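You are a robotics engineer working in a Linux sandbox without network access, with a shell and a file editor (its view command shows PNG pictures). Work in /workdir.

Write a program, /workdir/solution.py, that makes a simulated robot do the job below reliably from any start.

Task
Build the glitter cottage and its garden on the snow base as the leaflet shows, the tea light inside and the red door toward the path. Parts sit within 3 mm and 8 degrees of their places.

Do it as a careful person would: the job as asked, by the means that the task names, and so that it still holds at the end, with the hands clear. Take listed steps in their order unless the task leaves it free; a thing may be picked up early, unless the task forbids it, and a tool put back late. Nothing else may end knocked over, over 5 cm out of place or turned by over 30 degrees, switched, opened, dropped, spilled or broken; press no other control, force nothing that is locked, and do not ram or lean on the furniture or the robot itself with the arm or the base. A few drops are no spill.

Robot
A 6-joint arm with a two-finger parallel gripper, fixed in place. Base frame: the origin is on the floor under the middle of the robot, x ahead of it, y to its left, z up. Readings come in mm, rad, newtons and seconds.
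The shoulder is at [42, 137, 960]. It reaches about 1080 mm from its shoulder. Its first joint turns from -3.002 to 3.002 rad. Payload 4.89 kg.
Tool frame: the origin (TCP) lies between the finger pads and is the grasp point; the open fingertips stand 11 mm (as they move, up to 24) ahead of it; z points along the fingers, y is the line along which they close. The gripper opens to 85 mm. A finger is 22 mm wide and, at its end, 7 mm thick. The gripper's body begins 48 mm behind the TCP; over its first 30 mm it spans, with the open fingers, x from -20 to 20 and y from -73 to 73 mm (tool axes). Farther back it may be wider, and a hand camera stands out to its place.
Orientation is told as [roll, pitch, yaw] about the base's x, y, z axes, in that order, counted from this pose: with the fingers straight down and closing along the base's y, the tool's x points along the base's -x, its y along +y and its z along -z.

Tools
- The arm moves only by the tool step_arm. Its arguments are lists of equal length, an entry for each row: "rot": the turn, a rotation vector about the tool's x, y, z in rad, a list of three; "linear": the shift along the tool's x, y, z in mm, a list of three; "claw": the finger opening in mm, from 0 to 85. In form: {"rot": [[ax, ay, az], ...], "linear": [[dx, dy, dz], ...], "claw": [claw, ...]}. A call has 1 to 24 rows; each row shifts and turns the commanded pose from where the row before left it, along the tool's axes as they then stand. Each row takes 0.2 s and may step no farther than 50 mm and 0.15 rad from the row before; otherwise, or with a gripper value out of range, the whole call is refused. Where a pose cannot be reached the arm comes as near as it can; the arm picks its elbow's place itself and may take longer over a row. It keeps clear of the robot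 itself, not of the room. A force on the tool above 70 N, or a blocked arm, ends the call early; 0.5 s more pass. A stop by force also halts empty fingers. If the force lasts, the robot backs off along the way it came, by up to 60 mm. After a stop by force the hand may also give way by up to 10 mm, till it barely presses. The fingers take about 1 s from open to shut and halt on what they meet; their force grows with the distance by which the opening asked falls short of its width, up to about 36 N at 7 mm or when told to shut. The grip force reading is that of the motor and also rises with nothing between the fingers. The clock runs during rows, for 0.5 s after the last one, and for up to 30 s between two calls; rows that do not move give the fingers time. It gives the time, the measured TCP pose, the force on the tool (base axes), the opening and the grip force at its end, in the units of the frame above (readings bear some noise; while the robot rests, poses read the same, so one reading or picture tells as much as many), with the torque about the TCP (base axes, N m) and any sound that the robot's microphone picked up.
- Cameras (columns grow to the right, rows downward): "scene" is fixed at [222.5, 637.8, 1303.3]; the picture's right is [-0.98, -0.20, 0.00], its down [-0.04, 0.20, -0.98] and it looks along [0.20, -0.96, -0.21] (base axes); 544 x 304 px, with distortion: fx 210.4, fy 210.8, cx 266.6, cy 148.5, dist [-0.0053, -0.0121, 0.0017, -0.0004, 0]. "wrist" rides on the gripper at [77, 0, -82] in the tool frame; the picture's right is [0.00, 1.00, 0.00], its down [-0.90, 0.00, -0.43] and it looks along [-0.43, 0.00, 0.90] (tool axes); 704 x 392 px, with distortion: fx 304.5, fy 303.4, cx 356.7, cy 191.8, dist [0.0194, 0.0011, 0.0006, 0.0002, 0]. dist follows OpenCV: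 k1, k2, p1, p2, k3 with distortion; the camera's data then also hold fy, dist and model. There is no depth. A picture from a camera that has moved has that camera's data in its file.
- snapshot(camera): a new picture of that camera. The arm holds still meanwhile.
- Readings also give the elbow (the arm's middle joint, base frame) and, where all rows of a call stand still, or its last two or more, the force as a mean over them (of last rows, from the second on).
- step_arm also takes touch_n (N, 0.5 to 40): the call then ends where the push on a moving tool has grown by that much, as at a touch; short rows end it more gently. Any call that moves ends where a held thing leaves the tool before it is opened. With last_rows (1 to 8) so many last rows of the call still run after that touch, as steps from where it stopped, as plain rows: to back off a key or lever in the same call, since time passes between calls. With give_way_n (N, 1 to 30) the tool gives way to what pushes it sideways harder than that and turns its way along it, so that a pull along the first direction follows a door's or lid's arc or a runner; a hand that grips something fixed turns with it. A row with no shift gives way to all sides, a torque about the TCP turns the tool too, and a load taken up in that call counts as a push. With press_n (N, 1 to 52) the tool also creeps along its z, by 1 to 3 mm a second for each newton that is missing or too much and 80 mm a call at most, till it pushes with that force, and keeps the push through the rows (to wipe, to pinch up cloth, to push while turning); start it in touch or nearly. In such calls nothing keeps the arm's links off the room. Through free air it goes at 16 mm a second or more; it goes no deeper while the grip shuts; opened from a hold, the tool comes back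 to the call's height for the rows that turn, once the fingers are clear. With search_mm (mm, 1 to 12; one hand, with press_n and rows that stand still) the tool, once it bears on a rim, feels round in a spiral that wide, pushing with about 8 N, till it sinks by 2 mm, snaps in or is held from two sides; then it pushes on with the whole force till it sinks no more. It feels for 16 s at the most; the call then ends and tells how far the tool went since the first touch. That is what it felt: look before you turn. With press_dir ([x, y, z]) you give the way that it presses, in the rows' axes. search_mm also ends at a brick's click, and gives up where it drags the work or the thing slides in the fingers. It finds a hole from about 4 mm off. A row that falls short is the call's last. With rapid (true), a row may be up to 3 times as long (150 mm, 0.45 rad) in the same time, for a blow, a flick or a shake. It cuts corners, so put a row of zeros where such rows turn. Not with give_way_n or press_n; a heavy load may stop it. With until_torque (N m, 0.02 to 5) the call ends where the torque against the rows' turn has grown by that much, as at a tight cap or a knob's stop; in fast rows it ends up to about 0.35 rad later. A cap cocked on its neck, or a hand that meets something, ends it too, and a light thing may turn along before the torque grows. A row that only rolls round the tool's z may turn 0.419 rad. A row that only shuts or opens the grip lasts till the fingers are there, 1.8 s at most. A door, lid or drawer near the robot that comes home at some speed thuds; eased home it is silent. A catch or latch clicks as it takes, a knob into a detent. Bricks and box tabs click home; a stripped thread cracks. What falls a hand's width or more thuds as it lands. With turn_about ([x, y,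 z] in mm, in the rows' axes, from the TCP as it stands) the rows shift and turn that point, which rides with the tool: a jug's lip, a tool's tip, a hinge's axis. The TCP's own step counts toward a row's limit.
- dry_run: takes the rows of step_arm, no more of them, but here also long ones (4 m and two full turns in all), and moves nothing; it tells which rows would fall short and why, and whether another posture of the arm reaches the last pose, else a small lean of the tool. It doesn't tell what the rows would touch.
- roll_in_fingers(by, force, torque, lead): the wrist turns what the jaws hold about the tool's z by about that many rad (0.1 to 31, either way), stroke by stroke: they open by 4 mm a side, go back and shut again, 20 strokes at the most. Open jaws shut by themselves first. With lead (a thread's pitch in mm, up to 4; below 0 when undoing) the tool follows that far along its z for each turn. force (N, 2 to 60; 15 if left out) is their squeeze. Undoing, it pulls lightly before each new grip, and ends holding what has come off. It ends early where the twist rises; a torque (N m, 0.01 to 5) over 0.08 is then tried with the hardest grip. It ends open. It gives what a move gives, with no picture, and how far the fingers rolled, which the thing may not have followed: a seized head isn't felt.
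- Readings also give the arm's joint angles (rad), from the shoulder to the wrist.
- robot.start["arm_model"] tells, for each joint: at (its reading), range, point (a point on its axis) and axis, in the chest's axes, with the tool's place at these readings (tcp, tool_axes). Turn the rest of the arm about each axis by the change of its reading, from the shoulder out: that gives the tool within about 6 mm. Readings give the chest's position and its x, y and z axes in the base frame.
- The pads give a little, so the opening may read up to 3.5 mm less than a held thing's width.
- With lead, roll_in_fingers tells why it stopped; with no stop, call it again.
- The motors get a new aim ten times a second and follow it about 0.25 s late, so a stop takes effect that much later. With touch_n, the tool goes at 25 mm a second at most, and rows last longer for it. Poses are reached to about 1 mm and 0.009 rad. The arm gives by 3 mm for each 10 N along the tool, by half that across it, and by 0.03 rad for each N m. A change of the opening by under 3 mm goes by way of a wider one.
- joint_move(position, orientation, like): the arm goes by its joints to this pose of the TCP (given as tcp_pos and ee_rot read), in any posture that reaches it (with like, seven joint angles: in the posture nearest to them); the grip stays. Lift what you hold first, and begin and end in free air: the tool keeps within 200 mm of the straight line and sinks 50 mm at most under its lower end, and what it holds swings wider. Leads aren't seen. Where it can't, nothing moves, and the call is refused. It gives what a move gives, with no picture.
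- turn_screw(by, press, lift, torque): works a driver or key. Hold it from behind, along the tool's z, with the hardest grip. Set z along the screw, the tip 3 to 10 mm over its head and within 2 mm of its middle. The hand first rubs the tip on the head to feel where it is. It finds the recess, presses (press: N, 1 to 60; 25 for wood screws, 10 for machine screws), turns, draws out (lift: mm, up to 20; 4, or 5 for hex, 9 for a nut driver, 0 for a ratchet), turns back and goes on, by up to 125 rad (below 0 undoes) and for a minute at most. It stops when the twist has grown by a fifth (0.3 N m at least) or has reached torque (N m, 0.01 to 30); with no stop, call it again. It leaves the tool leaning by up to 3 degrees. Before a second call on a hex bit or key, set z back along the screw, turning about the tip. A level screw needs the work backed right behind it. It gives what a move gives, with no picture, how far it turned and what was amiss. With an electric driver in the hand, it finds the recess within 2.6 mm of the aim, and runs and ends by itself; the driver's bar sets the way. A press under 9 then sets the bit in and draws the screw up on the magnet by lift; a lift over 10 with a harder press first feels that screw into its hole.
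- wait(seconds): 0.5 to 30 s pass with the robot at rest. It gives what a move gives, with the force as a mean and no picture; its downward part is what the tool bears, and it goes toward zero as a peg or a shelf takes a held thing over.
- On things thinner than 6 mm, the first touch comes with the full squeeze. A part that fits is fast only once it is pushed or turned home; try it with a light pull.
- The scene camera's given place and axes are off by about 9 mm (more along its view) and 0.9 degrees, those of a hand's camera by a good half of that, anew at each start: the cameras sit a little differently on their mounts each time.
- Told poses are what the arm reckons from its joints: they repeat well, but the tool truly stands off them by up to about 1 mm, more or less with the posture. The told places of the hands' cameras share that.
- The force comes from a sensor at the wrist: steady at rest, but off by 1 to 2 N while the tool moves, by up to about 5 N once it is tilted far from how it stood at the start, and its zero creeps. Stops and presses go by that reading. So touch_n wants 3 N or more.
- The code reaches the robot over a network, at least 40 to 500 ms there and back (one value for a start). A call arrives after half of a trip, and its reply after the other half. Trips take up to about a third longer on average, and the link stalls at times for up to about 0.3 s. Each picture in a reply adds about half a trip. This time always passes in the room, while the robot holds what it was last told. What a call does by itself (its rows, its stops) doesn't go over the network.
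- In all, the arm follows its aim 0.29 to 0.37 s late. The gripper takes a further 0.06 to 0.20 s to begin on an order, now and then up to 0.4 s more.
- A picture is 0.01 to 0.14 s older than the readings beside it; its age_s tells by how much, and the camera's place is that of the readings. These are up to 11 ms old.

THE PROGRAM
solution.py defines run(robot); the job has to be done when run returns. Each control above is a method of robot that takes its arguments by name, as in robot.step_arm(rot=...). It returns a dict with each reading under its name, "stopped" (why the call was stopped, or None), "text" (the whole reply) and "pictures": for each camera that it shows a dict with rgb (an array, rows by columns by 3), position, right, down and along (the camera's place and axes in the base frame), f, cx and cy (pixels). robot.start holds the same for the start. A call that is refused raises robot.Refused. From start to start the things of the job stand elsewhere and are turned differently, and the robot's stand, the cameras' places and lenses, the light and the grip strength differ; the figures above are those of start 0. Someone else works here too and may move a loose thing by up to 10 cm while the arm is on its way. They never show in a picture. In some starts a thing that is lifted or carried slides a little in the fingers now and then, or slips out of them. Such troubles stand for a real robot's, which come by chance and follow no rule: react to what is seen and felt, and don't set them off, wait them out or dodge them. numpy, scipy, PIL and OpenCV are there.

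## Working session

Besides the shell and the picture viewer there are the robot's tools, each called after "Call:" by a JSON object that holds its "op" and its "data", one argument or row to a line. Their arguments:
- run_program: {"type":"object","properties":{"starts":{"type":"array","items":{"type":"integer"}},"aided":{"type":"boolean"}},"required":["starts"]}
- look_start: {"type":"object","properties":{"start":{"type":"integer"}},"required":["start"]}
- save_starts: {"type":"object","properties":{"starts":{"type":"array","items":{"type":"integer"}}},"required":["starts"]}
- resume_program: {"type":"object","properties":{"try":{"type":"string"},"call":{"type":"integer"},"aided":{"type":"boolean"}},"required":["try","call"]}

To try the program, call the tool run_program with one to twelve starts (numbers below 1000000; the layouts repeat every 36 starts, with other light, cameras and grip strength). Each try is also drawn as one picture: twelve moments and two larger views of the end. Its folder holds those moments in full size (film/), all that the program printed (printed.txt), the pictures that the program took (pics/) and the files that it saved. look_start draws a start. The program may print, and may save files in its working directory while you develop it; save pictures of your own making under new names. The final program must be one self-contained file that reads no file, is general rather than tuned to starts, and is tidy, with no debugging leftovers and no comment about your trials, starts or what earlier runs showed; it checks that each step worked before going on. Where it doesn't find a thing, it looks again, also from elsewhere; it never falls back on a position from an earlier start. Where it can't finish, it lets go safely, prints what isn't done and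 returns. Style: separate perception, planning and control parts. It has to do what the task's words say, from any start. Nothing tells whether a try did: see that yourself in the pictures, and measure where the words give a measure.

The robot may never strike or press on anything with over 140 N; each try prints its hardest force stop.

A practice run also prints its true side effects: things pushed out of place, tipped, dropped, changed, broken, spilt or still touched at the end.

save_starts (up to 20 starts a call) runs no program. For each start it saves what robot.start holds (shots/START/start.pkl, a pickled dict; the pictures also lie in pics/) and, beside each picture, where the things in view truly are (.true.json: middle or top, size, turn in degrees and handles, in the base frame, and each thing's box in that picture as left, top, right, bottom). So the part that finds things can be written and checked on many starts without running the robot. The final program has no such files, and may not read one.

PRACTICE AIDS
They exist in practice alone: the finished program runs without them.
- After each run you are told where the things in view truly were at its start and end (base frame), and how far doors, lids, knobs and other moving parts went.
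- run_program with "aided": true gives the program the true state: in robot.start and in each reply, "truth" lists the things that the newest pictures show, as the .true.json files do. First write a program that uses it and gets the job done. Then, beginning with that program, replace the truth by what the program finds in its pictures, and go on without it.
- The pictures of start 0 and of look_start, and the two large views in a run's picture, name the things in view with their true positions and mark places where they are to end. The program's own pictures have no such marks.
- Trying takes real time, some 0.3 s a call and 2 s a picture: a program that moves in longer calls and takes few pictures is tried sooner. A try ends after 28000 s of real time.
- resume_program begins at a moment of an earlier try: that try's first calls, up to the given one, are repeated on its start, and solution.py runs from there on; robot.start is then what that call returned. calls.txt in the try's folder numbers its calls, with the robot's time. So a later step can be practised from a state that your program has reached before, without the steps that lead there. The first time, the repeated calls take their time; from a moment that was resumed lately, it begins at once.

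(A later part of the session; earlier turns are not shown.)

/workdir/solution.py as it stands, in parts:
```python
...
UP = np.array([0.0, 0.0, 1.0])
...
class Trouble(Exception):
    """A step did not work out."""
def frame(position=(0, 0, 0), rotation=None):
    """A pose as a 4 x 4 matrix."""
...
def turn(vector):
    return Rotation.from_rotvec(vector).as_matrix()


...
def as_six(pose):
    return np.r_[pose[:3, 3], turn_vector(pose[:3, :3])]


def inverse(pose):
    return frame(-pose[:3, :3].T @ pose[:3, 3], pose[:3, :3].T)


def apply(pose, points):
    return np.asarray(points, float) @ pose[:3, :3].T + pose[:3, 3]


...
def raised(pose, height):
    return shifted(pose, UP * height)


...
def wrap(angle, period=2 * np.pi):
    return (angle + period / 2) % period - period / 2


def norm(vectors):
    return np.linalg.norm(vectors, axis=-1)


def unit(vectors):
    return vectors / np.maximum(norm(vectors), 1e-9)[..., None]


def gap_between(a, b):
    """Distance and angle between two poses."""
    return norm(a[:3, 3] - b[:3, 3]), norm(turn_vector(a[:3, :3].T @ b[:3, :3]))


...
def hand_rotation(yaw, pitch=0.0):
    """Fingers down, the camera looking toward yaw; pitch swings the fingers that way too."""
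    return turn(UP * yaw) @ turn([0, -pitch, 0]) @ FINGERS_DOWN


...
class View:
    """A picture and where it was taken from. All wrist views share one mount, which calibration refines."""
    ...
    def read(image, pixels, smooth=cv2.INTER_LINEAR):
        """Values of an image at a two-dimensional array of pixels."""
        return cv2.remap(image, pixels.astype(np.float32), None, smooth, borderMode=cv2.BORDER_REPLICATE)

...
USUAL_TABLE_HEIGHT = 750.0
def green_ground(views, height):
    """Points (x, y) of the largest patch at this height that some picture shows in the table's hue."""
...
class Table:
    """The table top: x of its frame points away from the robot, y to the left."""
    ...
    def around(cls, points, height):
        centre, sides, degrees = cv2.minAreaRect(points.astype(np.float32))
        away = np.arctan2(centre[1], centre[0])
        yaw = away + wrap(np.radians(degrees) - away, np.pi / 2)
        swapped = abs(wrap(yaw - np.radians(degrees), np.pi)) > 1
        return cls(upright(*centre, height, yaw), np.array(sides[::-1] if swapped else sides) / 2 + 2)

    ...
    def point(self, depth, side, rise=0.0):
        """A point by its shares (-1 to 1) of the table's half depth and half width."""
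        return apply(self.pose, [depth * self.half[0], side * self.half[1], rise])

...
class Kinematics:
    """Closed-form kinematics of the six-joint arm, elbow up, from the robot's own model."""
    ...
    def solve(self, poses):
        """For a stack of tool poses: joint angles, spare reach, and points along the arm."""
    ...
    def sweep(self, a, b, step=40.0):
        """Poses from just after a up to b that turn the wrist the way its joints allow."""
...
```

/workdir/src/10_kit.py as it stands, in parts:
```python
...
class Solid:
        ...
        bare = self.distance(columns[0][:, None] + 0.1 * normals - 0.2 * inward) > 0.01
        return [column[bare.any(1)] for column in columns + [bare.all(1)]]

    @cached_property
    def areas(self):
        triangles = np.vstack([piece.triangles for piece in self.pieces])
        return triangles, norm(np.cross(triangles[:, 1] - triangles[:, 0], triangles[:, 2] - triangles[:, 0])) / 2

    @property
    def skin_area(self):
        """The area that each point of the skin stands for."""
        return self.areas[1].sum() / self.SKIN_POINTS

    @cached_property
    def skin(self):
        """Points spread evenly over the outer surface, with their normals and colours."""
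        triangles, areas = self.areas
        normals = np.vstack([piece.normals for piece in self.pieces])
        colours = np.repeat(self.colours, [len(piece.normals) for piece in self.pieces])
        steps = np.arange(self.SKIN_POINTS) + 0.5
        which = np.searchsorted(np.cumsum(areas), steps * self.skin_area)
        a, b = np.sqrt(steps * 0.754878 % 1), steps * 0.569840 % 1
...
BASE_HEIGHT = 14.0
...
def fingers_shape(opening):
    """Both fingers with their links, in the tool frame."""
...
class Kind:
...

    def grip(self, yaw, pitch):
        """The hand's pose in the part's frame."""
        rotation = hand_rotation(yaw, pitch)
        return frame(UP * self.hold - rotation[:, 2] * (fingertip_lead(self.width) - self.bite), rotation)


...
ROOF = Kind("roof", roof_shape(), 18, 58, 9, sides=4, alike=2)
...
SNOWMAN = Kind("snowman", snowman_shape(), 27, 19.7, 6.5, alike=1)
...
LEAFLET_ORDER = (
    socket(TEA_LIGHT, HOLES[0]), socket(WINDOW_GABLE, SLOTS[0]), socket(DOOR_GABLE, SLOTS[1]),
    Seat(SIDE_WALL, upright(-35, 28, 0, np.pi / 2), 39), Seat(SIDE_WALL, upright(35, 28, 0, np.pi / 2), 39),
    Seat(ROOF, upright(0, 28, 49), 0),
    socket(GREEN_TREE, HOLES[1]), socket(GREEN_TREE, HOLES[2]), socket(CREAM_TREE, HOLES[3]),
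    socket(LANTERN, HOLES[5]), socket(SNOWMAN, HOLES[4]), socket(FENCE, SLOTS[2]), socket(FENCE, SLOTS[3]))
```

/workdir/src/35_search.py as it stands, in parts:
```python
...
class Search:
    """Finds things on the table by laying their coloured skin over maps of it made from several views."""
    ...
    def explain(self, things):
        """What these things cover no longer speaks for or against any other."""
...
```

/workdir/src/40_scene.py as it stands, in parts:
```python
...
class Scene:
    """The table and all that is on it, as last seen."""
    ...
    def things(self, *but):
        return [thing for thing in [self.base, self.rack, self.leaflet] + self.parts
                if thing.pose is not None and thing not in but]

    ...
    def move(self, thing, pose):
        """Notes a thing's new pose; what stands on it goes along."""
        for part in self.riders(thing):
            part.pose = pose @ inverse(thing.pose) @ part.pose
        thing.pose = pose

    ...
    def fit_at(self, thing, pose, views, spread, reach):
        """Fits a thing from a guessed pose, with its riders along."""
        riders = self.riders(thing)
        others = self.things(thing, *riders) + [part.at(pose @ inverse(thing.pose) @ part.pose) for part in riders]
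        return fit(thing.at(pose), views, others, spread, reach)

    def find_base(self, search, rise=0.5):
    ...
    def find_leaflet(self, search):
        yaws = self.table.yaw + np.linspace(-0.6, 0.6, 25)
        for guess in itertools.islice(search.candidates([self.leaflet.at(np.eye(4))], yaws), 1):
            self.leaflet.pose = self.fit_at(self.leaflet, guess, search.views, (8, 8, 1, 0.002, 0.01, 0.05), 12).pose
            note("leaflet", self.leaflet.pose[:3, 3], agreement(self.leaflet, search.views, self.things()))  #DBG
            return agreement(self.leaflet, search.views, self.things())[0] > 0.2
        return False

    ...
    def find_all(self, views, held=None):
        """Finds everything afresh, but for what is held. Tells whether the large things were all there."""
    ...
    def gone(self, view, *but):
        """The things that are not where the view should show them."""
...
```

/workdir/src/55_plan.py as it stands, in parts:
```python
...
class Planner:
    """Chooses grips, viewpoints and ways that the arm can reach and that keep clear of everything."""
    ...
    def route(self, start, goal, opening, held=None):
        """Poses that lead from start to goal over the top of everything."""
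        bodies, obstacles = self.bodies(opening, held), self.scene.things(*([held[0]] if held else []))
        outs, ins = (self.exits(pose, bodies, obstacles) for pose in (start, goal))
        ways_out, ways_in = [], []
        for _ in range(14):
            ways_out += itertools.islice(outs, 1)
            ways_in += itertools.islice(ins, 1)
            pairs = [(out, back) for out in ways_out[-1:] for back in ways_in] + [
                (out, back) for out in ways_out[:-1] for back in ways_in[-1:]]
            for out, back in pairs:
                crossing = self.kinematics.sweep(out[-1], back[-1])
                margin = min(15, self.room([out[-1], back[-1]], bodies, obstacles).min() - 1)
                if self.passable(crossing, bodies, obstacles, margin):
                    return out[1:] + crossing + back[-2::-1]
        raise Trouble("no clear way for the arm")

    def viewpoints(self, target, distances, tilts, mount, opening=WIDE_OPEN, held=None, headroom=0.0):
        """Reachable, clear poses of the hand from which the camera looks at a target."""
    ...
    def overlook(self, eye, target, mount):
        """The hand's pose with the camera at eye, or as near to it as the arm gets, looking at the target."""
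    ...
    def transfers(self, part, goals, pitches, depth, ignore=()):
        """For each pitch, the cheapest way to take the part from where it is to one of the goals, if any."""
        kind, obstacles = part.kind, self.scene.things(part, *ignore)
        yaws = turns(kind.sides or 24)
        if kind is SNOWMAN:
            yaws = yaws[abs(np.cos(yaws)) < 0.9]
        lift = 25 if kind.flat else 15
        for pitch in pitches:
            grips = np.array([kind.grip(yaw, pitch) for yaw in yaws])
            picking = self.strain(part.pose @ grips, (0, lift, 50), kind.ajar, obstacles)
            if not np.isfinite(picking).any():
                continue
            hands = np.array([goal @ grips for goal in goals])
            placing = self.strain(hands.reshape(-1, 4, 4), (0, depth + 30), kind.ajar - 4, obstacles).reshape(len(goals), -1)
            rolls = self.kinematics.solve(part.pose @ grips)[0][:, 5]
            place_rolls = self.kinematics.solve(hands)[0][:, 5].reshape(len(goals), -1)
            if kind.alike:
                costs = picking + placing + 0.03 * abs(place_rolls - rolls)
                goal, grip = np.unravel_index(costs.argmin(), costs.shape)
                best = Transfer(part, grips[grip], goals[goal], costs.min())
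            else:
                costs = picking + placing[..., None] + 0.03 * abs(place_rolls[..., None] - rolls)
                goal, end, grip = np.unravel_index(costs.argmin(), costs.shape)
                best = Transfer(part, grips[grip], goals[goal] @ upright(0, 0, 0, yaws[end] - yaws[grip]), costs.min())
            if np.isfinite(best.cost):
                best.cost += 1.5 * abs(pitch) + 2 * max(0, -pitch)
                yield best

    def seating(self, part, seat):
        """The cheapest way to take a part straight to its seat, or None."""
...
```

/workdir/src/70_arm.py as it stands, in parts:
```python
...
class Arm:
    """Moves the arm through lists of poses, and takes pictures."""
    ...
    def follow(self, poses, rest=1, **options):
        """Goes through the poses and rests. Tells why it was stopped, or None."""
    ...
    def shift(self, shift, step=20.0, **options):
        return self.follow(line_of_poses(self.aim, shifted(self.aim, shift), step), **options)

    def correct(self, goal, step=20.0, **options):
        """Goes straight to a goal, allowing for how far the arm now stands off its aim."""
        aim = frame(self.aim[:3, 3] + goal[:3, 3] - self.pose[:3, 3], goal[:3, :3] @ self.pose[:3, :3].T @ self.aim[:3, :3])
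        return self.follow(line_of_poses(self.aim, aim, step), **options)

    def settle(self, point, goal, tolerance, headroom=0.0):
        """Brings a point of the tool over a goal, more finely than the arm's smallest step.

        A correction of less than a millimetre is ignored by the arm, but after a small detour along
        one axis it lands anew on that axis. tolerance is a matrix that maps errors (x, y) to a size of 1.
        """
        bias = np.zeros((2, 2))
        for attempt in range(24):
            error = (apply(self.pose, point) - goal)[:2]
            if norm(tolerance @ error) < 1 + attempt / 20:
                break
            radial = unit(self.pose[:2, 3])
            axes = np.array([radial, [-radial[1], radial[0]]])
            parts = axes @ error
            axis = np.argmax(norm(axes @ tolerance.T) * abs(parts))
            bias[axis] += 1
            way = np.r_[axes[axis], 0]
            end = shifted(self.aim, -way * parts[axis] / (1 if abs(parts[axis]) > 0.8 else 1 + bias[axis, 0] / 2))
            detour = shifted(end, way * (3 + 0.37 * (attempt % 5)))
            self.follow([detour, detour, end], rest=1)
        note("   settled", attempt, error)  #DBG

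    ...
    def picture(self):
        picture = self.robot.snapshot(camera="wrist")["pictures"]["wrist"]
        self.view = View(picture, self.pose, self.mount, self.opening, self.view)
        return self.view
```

```bash
cd /workdir; python - <<'EOF'
def edit(f,*pairs):
    s=open(f).read()
    for a,b in zip(pairs[::2],pairs[1::2]):
        assert a in s,a
        s=s.replace(a,b)
    open(f,'w').write(s)
edit('src/10_kit.py','''    def grip(self, yaw''','''    @property
    def overhead(self):
        """How far above its grip the hand looks at it."""
        return max(45, self.solid.high[2] - self.hold + self.bite + 10)

    def grip(self, yaw''')
edit('src/55_plan.py','''        lift = 25 if kind.flat else 15
''','',"(0, lift, 50)","(0, 20, kind.overhead)","return out[1:] + crossing + back[-2::-1]","return out[1:] + out[-1:] + crossing + back[::-1]")
edit('src/70_arm.py',", headroom=0.0):","):")
EOF
cat > dev/ed.py <<'EOF'
def edit(f,*pairs):
    f='/workdir/src/'+f; s=open(f).read()
    for a,b in zip(pairs[::2],pairs[1::2]):
        assert a in s,a
        s=s.replace(a,b)
    open(f,'w').write(s)
def between(f,a,b,new):
    f='/workdir/src/'+f; s=open(f).read(); i=s.index(a); j=s.index(b,i) if b else len(s)
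    open(f,'w').write(s[:i]+new+s[j:])
EOF
cat > src/75_cell.py <<'EOF'


class Cell:
    """The arm, the scene, and the part in the hand: moves and looks that keep the three in step."""

    def __init__(self, robot):
        self.start = robot.start
        self.arm = Arm(robot)
        self.scene = Scene()
        self.planner = Planner(Kinematics(robot.start), self.scene)
        self.held = None
        self.in_hand = None

    @property
    def load(self):
        return (self.held, self.in_hand) if self.held else None

    def go(self, poses):
        self.arm.aim = self.arm.pose
        stop = self.arm.follow(poses)
        if stop:
            raise Trouble(stop)

    def travel(self, goal):
        self.go(self.planner.route(self.arm.pose, goal, max(self.arm.claw, self.arm.opening) if not self.held
                                   else self.held.kind.width, self.load))

    def look(self):
        if self.held:
            self.held.pose = self.arm.pose @ self.in_hand
        return self.arm.picture()

    def find_table(self):
        """Rises, and looks from higher up till the table, the base and the leaflet are found."""
        arm, scene, kinematics = self.arm, self.scene, self.planner.kinematics
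        pictures = self.start["pictures"]
        glimpses = [View(pictures["wrist"], arm.pose, arm.mount, arm.opening), View(pictures["scene"])]
        ground = green_ground(glimpses, USUAL_TABLE_HEIGHT)
        bearing = np.arctan2(*np.median(ground, axis=0)[::-1]) if len(ground) else 0.0
        wrist = np.r_[arm.pose[:2, 3], kinematics.origin[2] + 520]
        views = []
        for yaw in (bearing, bearing + 0.7, bearing - 0.7):
            rotation = hand_rotation(yaw, 0.25)
            self.go(kinematics.sweep(arm.pose, frame(wrist + kinematics.tool_length * rotation[:, 2], rotation)))
            views.append(self.look())
            if len(green_ground(views, USUAL_TABLE_HEIGHT)) > 6000:
                break
        else:
            raise Trouble("the table is not in sight")
        for side in (0.15, -0.15, 0.4, -0.4):
            scene.table = table = Table.around(green_ground(views, USUAL_TABLE_HEIGHT), USUAL_TABLE_HEIGHT)
            pose = self.planner.overlook(table.point(-1.15, side, 560), table.point(0.15, side), arm.mount)
            self.go(kinematics.sweep(arm.pose, pose))
            views.append(self.look())
            for rise in (0, -30, 30, -60, 60) if side != 0.15 else ():
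                height = USUAL_TABLE_HEIGHT + rise
                scene.table = Table.around(green_ground(views, height), height)
                search = Search(views[-2:], scene.table)
                if scene.find_base(search, 12):
                    search.explain([scene.base])
                    if scene.find_leaflet(search):
                        return views
        raise Trouble("the snow base and the leaflet are not in sight")

    def calibrate(self, far_views):
        """Looks at the base from several sides to learn how the camera sits on the hand."""
        scene = self.scene
        poses = self.planner.viewpoints(scene.base.pose[:3, 3], (210, 270), (0.15, 0.5, 0.8), self.arm.mount, headroom=125)
        if len(poses) < 5:
            raise Trouble("no room to look at the snow base")
        distances = norm((poses @ self.arm.mount)[:, :3, 3] - scene.base.pose[:3, 3])
        chosen, novelty = [], np.full(len(poses), 1.0)
        for _ in range(5):
            chosen.append(poses[np.argmax(novelty / distances ** 2)])
            novelty = np.minimum(novelty if len(chosen) > 1 else np.inf, norm(norm(poses[:, :3, :3] - chosen[-1][:3, :3])))
        views = []
        for index in np.argsort(self.planner.kinematics.solve(chosen)[0][:, 5]):
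            self.travel(chosen[index])
            views.append(self.look())
        support = calibrate(scene.base, views, [])
        note("calibrated", support, self.arm.mount[:3, 3], scene.base.pose[:3, 3])  #DBG
        height = scene.base.pose[2, 3] - BASE_HEIGHT
        scene.table = Table.around(green_ground(far_views, height), height)
        return support > 0.8

    def survey(self, variant=0):
        """Looks over the whole table and finds everything on it; each variant looks from elsewhere."""
        table, views = self.scene.table, []
        drift = (0.0, 0.3, -0.25)[variant % 3]
        for eye, target in (((-1.1, 0.55, 420), (-0.1, 0.5)), ((-0.6, 0.05, 440), (0.05, 0.0)),
                            ((-1.0, -0.35, 400), (-0.1, -0.5)), ((-0.4, -0.45, 380), (0.25, -0.6))):
            eye = table.point(eye[0] + drift, eye[1] * (1 - abs(drift)), eye[2] + 100 * abs(drift))
            self.travel(self.planner.overlook(eye, table.point(*target), self.arm.mount))
            views.append(self.look())
        return self.scene.find_all(views, self.held)
EOF
cat > src/80_job.py <<'EOF'


class Builder:
    """Takes the parts to their seats."""

    def __init__(self, cell):
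        self.cell, self.arm, self.scene, self.planner = cell, cell.arm, cell.scene, cell.planner

    def refit(self, part, views, reach=5):
        result = self.scene.fit_at(part, part.pose, views, part.spread, reach)
        note("  refit", part.name, off(part.pose, result.pose), result.support, result.amount)  #DBG
        if result.support < 0.45:
            raise Trouble(f"the {part.name} is not where it was")
        part.pose = result.pose

    def find_nose(self, snowman):
        cell, views = self.cell, []
        poses = self.planner.viewpoints(snowman.centre, (150, 200), (0.6, 0.85), self.arm.mount, headroom=80)
        sights = (poses @ self.arm.mount)[:, :2, 2] if len(poses) else []
        novelty = np.ones(len(poses))
        for _ in range(min(3, len(poses))):
            best = np.argmax(novelty - 0.2 * abs(poses[:, 2, 1]) - norm(poses[:, :3, 3] - snowman.centre) / 400)
            novelty = np.minimum(novelty, norm(unit(sights) - unit(sights[best])) / 2)
            cell.travel(poses[best])
            views.append(cell.look())
            self.refit(snowman, views)
            if self.scene.find_nose(snowman, views) > 0.8:
                return

    def measure_held(self, view, spread, reach):
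        cell = self.cell
        part = cell.held
        pivot = frame(apply(part.pose, UP * part.kind.hold), view.hand[:3, :3])
        result = fit(part, [view], self.scene.things(), spread, reach, pivot)
        note("  held", off(pivot, result.pose @ inverse(part.pose) @ pivot), result.support, result.amount)  #DBG
        part.pose = result.pose
        cell.in_hand = inverse(view.hand) @ result.pose
        return result.support

    def pick(self, transfer):
        cell, arm, part = self.cell, self.arm, transfer.part
        kind = part.kind
        arm.claw = kind.ajar
        cell.travel(raised(part.pose @ transfer.grip, kind.overhead))
        views = [cell.look()]
        self.scene.gone(views[0])
        self.refit(part, views)
        hand = part.pose @ transfer.grip
        arm.correct(raised(hand, kind.overhead))
        hold = apply(inverse(transfer.grip), UP * kind.hold)
        arm.settle(hold, apply(hand, hold), np.array([unit(hand[:2, 0]) / 1.2, hand[:2, 1] / 0.4]))
        stop = arm.shift(UP * (hand[2, 3] - arm.pose[2, 3]), 8, touch_n=6)
        if stop:
            raise Trouble(stop)
        views.append(cell.look())
        self.refit(part, views, 2)
        arm.grip(kind.width - 9)
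        note("  gripped", arm.opening, arm.reply["finger_force"], arm.force, off(hand, arm.pose))  #DBG
        in_hand = inverse(arm.pose) @ part.pose
        held_at = apply(in_hand, UP * kind.hold)
        if kind.sides:
            axis = in_hand[:3, np.argmax(abs(in_hand[1, :2]))]
            twist = np.cross(axis * np.sign(axis[1]), [0, 1, 0])
        else:
            twist = -in_hand[1, 2] * np.cross(in_hand[:3, 2], [0, 1, 0])
        cell.in_hand = frame(held_at * [1, 0, 1], turn(twist)) @ frame(-held_at) @ in_hand
        cell.held, part.holder = part, None
        self.measure_held(cell.look(), (0.4, 0.5, 0.2, 0.008, 0.005, 0.008 if kind.sides else 0.001), 2)
        arm.shift(UP * 22, 5)
        note("  lifted", arm.opening, arm.force)  #DBG
        self.check_held(cell.look())

    def check_held(self, view):
        return self.measure_held(view, (0.2, 0.3, 0.15, 0.005, 0.004, 0.005 if self.cell.held.kind.sides else 0.001), 1.5)

    def check_base(self, view, reach):
        base = self.scene.base
        result = self.scene.fit_at(base, base.pose, [view], (2, 2, 0.5, 0.002, 0.002, 0.02), reach)
        note("  base", off(base.pose, result.pose), result.support, result.amount)  #DBG
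        if result.support < 0.6:
            raise Trouble("the base is not where it was")
        self.scene.move(base, result.pose)

    def place(self, seat, goal):
        cell, arm, base = self.cell, self.arm, self.scene.base
        part, kind = cell.held, seat.kind

        def hand_at(rise):
            return raised(base.pose @ goal, rise) @ inverse(cell.in_hand)

        cell.travel(hand_at(seat.depth + 30))
        view = cell.look()
        self.check_base(view, 5)
        self.check_held(view)
        arm.correct(hand_at(seat.depth + 3), 10)
        for attempt in range(4):
            view = cell.look()
            self.check_base(view, 2)
            self.check_held(view)
            target = base.pose @ goal
            tolerance = np.array([target[:2, 0] / 0.3, target[:2, 1] / 0.1]) if kind.flat else np.eye(2) / (
                0.5 if kind is ROOF else 0.18)
            if gap_between(hand_at(seat.depth + 3), arm.pose)[1] > 0.012:
                arm.correct(hand_at(seat.depth + 3), 10)
            arm.settle(cell.in_hand[:3, 3], target[:3, 3], tolerance)
            view = cell.look()
            self.check_base(view, 1)
            self.check_held(view)
            note("  hover", off(base.pose @ goal, part.pose))  #DBG
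            arm.follow([], rest=2)
            rest = arm.force

            def height():
                return (arm.pose @ cell.in_hand - base.pose @ goal)[2, 3]

            arm.shift(UP * (seat.depth - 2.5 - height()), 1, rest=3)
            note("  entry", height(), arm.force - rest, arm.reply["torque"])  #DBG
            if (arm.force - rest)[2] < 2.5 or not seat.depth:
                break
            view = cell.look()
            self.check_base(view, 2)
            self.check_held(view)
            note("  jam", off(base.pose @ goal, part.pose))  #DBG
            arm.shift(UP * 5.5, 2)
        else:
            raise Trouble("jam")
        if seat.depth:
            tips = apply(inverse(cell.in_hand), fingers_shape(round(kind.width)).corners)[:, 2].min()
            stop = arm.shift(UP * (max(-1.5, -goal[2, 3] + 0.6 - tips) - height()), 1.2, touch_n=6, rest=3)
            note("  down", height(), stop, arm.force - rest, tips)  #DBG
        arm.grip(kind.ajar - 4)
        part.pose, part.holder, part.seat, cell.held = base.pose @ goal, base, seat, None
        arm.shift(UP * (seat.depth + 30), 8)
        view = cell.look()
        self.check_base(view, 3)
        result = self.scene.fit_at(part, part.pose, [view], (0.5, 0.5, 3, 0.03, 0.03, 0.02 if kind.sides else 0.001), 4)
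        note("  seated", off(part.pose, result.pose), result.support, result.amount)  #DBG
        part.pose = result.pose

    def build(self):
        for seat in LEAFLET_ORDER:
            note("==", seat.kind.name, self.arm.reply["clock"])  #DBG
            parts = [part for part in self.scene.parts if part.kind is seat.kind and not part.seat and part.pose is not None]
            if seat.kind is SNOWMAN:
                self.find_nose(parts[0])
            transfers = [transfer for transfer in (self.planner.seating(part, seat) for part in parts) if transfer]
            if not transfers:
                print("no way", seat.kind.name)
                continue
            transfer = min(transfers, key=lambda transfer: transfer.cost)
            note("  plan", transfer.cost, np.degrees(np.arccos(-transfer.grip[2, 2])))  #DBG
            goal = inverse(self.scene.base.pose) @ transfer.goal
            self.pick(transfer)
            self.place(seat, goal)


def run(robot):
    cell = Cell(robot)
    cell.calibrate(cell.find_table())
    cell.survey()
    Builder(cell).build()
    cell.survey()
EOF
cat > dev/wrap.py <<'EOF'


import pickle as _pk, time as _time, traceback as _tb
np.set_printoptions(precision=2, suppress=True, linewidth=200)
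_LOG = []; _NOTES = []
def note(*a):
    _NOTES.append(f"[{len(_LOG)}] " + " ".join("%.2f" % x if isinstance(x, (float, np.floating)) else str(x) for x in a))
    if _ECHO: print(_NOTES[-1])
_ECHO = False
def off(a, b):
    s = as_six(inverse(a) @ b)
    return "(%.2f %.2f %.2f | %.0f %.0f %.0f)" % (*s[:3], *(1000 * s[3:]))
def _strip(r):
    r = dict(r); r["pictures"] = {k: {a: b for a, b in p.items() if a != "rgb"} for k, p in (r.get("pictures") or {}).items()}
    return r
class _Rec:
    def __init__(s, r): s._r = r; s.start = r.start; s.Refused = r.Refused
    def __getattr__(s, n):
        def f(**k):
            r = getattr(s._r, n)(**k); _LOG.append((n, k, _strip(r)))
            if r.get("stopped") or r.get("sound"): note("   !!", r.get("stopped"), r.get("sound"))
            return r
        return f
_run = run
def run(robot):
    try: _run(_Rec(robot))
    except BaseException:
        note(_tb.format_exc()); print(_tb.format_exc()[-700:])
    finally:
        _pk.dump((_strip(robot.start), _LOG), open("log.pkl", "wb")); open("notes.txt", "w").write("\n".join(_NOTES) + "\n")
        print("cpu", round(_time.process_time()))
EOF
cat > dev/build.sh <<'EOF'
cd /workdir
if [ "$1" = final ]; then cat src/*.py | grep -v '#DBG$' > solution.py; else cat src/*.py dev/wrap.py > solution.py; fi
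python -c "import ast;ast.parse(open('solution.py').read())" && wc -l solution.py
EOF
sh dev/build.sh
```

```text
1708 solution.py
```

Call:
{"op": "run_program", "data": {
  "starts": [3],
  "aided": true
}}

```text
start 3: the program ran to its end; ended at 62 s after 27 calls; force stops 0; side effects: none; picture: runs/011_start3/film.png
truly, at the start (base frame, mm): snow base middle [714.0, -151.0, 757.0], turned -88.0 degrees; door gable middle [728.0, 80.0, 805.0], turned -96.0 degrees; window gable middle [776.0, 76.0, 805.0], turned -96.0 degrees; side wall middle [644.0, 89.0, 784.0], turned -96.0 degrees; picket fence middle [555.0, 98.0, 773.0], turned -96.0 degrees; side wall middle [687.0, 84.0, 784.0], turned -96.0 degrees; picket fence middle [599.0, 93.0, 773.0], turned -96.0 degrees; snowy roof middle [666.0, -350.0, 785.0], turned -76.0 degrees; battery tea light middle [565.0, -302.0, 767.0], turned -44.0 degrees; green brush tree middle [794.0, -449.0, 783.0], turned -148.0 degrees; green brush tree middle [763.0, -298.0, 783.0], turned -90.0 degrees; cream brush tree middle [714.0, -471.0, 783.0], turned -83.0 degrees; toy snowman middle [554.0, -106.0, 777.0], turned -173.0 degrees; toy lantern post middle [539.0, -420.0, 782.0], turned -93.0 degrees; slotted drying rack middle [665.0, 87.0, 758.0], turned -96.0 degrees; cottage leaflet middle [909.0, -160.0, 883.0], turned -90.0 degrees
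truly, at the end (base frame, mm): snow base middle [714.0, -151.0, 757.0], turned -88.0 degrees; door gable middle [728.0, 80.0, 805.0], turned -96.0 degrees; window gable middle [776.0, 76.0, 805.0], turned -96.0 degrees; side wall middle [644.0, 89.0, 784.0], turned -96.0 degrees; picket fence middle [555.0, 98.0, 773.0], turned -96.0 degrees; side wall middle [687.0, 84.0, 784.0], turned -96.0 degrees; picket fence middle [599.0, 93.0, 773.0], turned -96.0 degrees; snowy roof middle [666.0, -350.0, 785.0], turned -76.0 degrees; battery tea light middle [565.0, -302.0, 767.0], turned -44.0 degrees; green brush tree middle [794.0, -449.0, 783.0], turned -148.0 degrees; green brush tree middle [763.0, -298.0, 783.0], turned -90.0 degrees; cream brush tree middle [714.0, -471.0, 783.0], turned -83.0 degrees; toy snowman middle [554.0, -106.0, 777.0], turned -173.0 degrees; toy lantern post middle [539.0, -420.0, 782.0], turned -93.0 degrees; cottage leaflet middle [909.0, -160.0, 883.0], turned -90.0 degrees
ates
    + 4 * np.prod(agreement(part.at(pose), views, self.things(), ["red", "pane"]))
                  ~~~~~~~~~^^^^^^^^^^^^^^^^^^^^^^^^^^^^^^^^^^^^^^^^^^^^^^^^^^^^^^
  File "solution.py", line 813, in agreement
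    tones = view.read(view.tones, pixels[None])[0]
            ~~~~~~~~~^^^^^^^^^^^^^^^^^^^^^^^^^^
  File "solution.py", line 545, in read
    return cv2.remap(image, pixels.astype(np.float32), None, smooth, borderMode=cv2.BORDER_REPLICATE)
           ~~~~~~~~~^^^^^^^^^^^^^^^^^^^^^^^^^^^^^^^^^^^^^^^^^^^^^^^^^^^^^^^^^^^^^^^^^^^^^^^^^^^^^^^^^
cv2.error: OpenCV(4.12.0) /io/opencv/modules/imgproc/src/imgwarp.cpp:1703: error: (-215:Assertion failed) !_map1.empty() in function 'remap'


cpu 8
```

```bash
cd /workdir; d=$(ls -d runs/* | tail -1); ls $d; cat $d/notes.txt | cut -c1-170 | head -150
```

```text
calls.txt
film
film.png
log.pkl
notes.txt
pics
printed.txt
solution.py
[6] base [np.float64(1.0), np.float64(0.47)] [ 717.98 -149.7   770.89]
[6] leaflet [ 823.47 -164.34  750.99] (np.float64(0.6822791074200913), np.float64(55815.13222186305))
[18] calibrated 0.99 [ 78.7    1.73 -76.96] [ 713.57 -150.93  763.8 ]
[27] base [np.float64(0.89), np.float64(0.4)] [ 712.79 -150.57  763.28]
[27] leaflet [ 811.55 -159.33  753.85] (np.float64(0.6819418099589003), np.float64(105315.31240571148))
[27] rack [np.float64(0.33), np.float64(0.43), np.float64(0.52), np.float64(0.45), np.float64(0.56)]
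[27] Traceback (most recent call last):
  File "solution.py", line 1703, in run
    try: _run(_Rec(robot))
         ~~~~^^^^^^^^^^^^^
  File "solution.py", line 1675, in run
    cell.survey()
    ~~~~~~~~~~~^^
  File "solution.py", line 1515, in survey
    return self.scene.find_all(views, self.held)
           ~~~~~~~~~~~~~~~~~~~^^^^^^^^^^^^^^^^^^
  File "solution.py", line 1044, in find_all
    self.find_plates(views)
    ~~~~~~~~~~~~~~~~^^^^^^^
  File "solution.py", line 1012, in find_plates
    + 4 * np.prod(agreement(part.at(pose), views, self.things(), ["red", "pane"]))
                  ~~~~~~~~~^^^^^^^^^^^^^^^^^^^^^^^^^^^^^^^^^^^^^^^^^^^^^^^^^^^^^^
  File "solution.py", line 813, in agreement
    tones = view.read(view.tones, pixels[None])[0]
            ~~~~~~~~~^^^^^^^^^^^^^^^^^^^^^^^^^^
  File "solution.py", line 545, in read
    return cv2.remap(image, pixels.astype(np.float32), None, smooth, borderMode=cv2.BORDER_REPLICATE)
           ~~~~~~~~~^^^^^^^^^^^^^^^^^^^^^^^^^^^^^^^^^^^^^^^^^^^^^^^^^^^^^^^^^^^^^^^^^^^^^^^^^^^^^^^^^
cv2.error: OpenCV(4.12.0) /io/opencv/modules/imgproc/src/imgwarp.cpp:1703: error: (-215:Assertion failed) !_map1.empty() in function 'remap'
```

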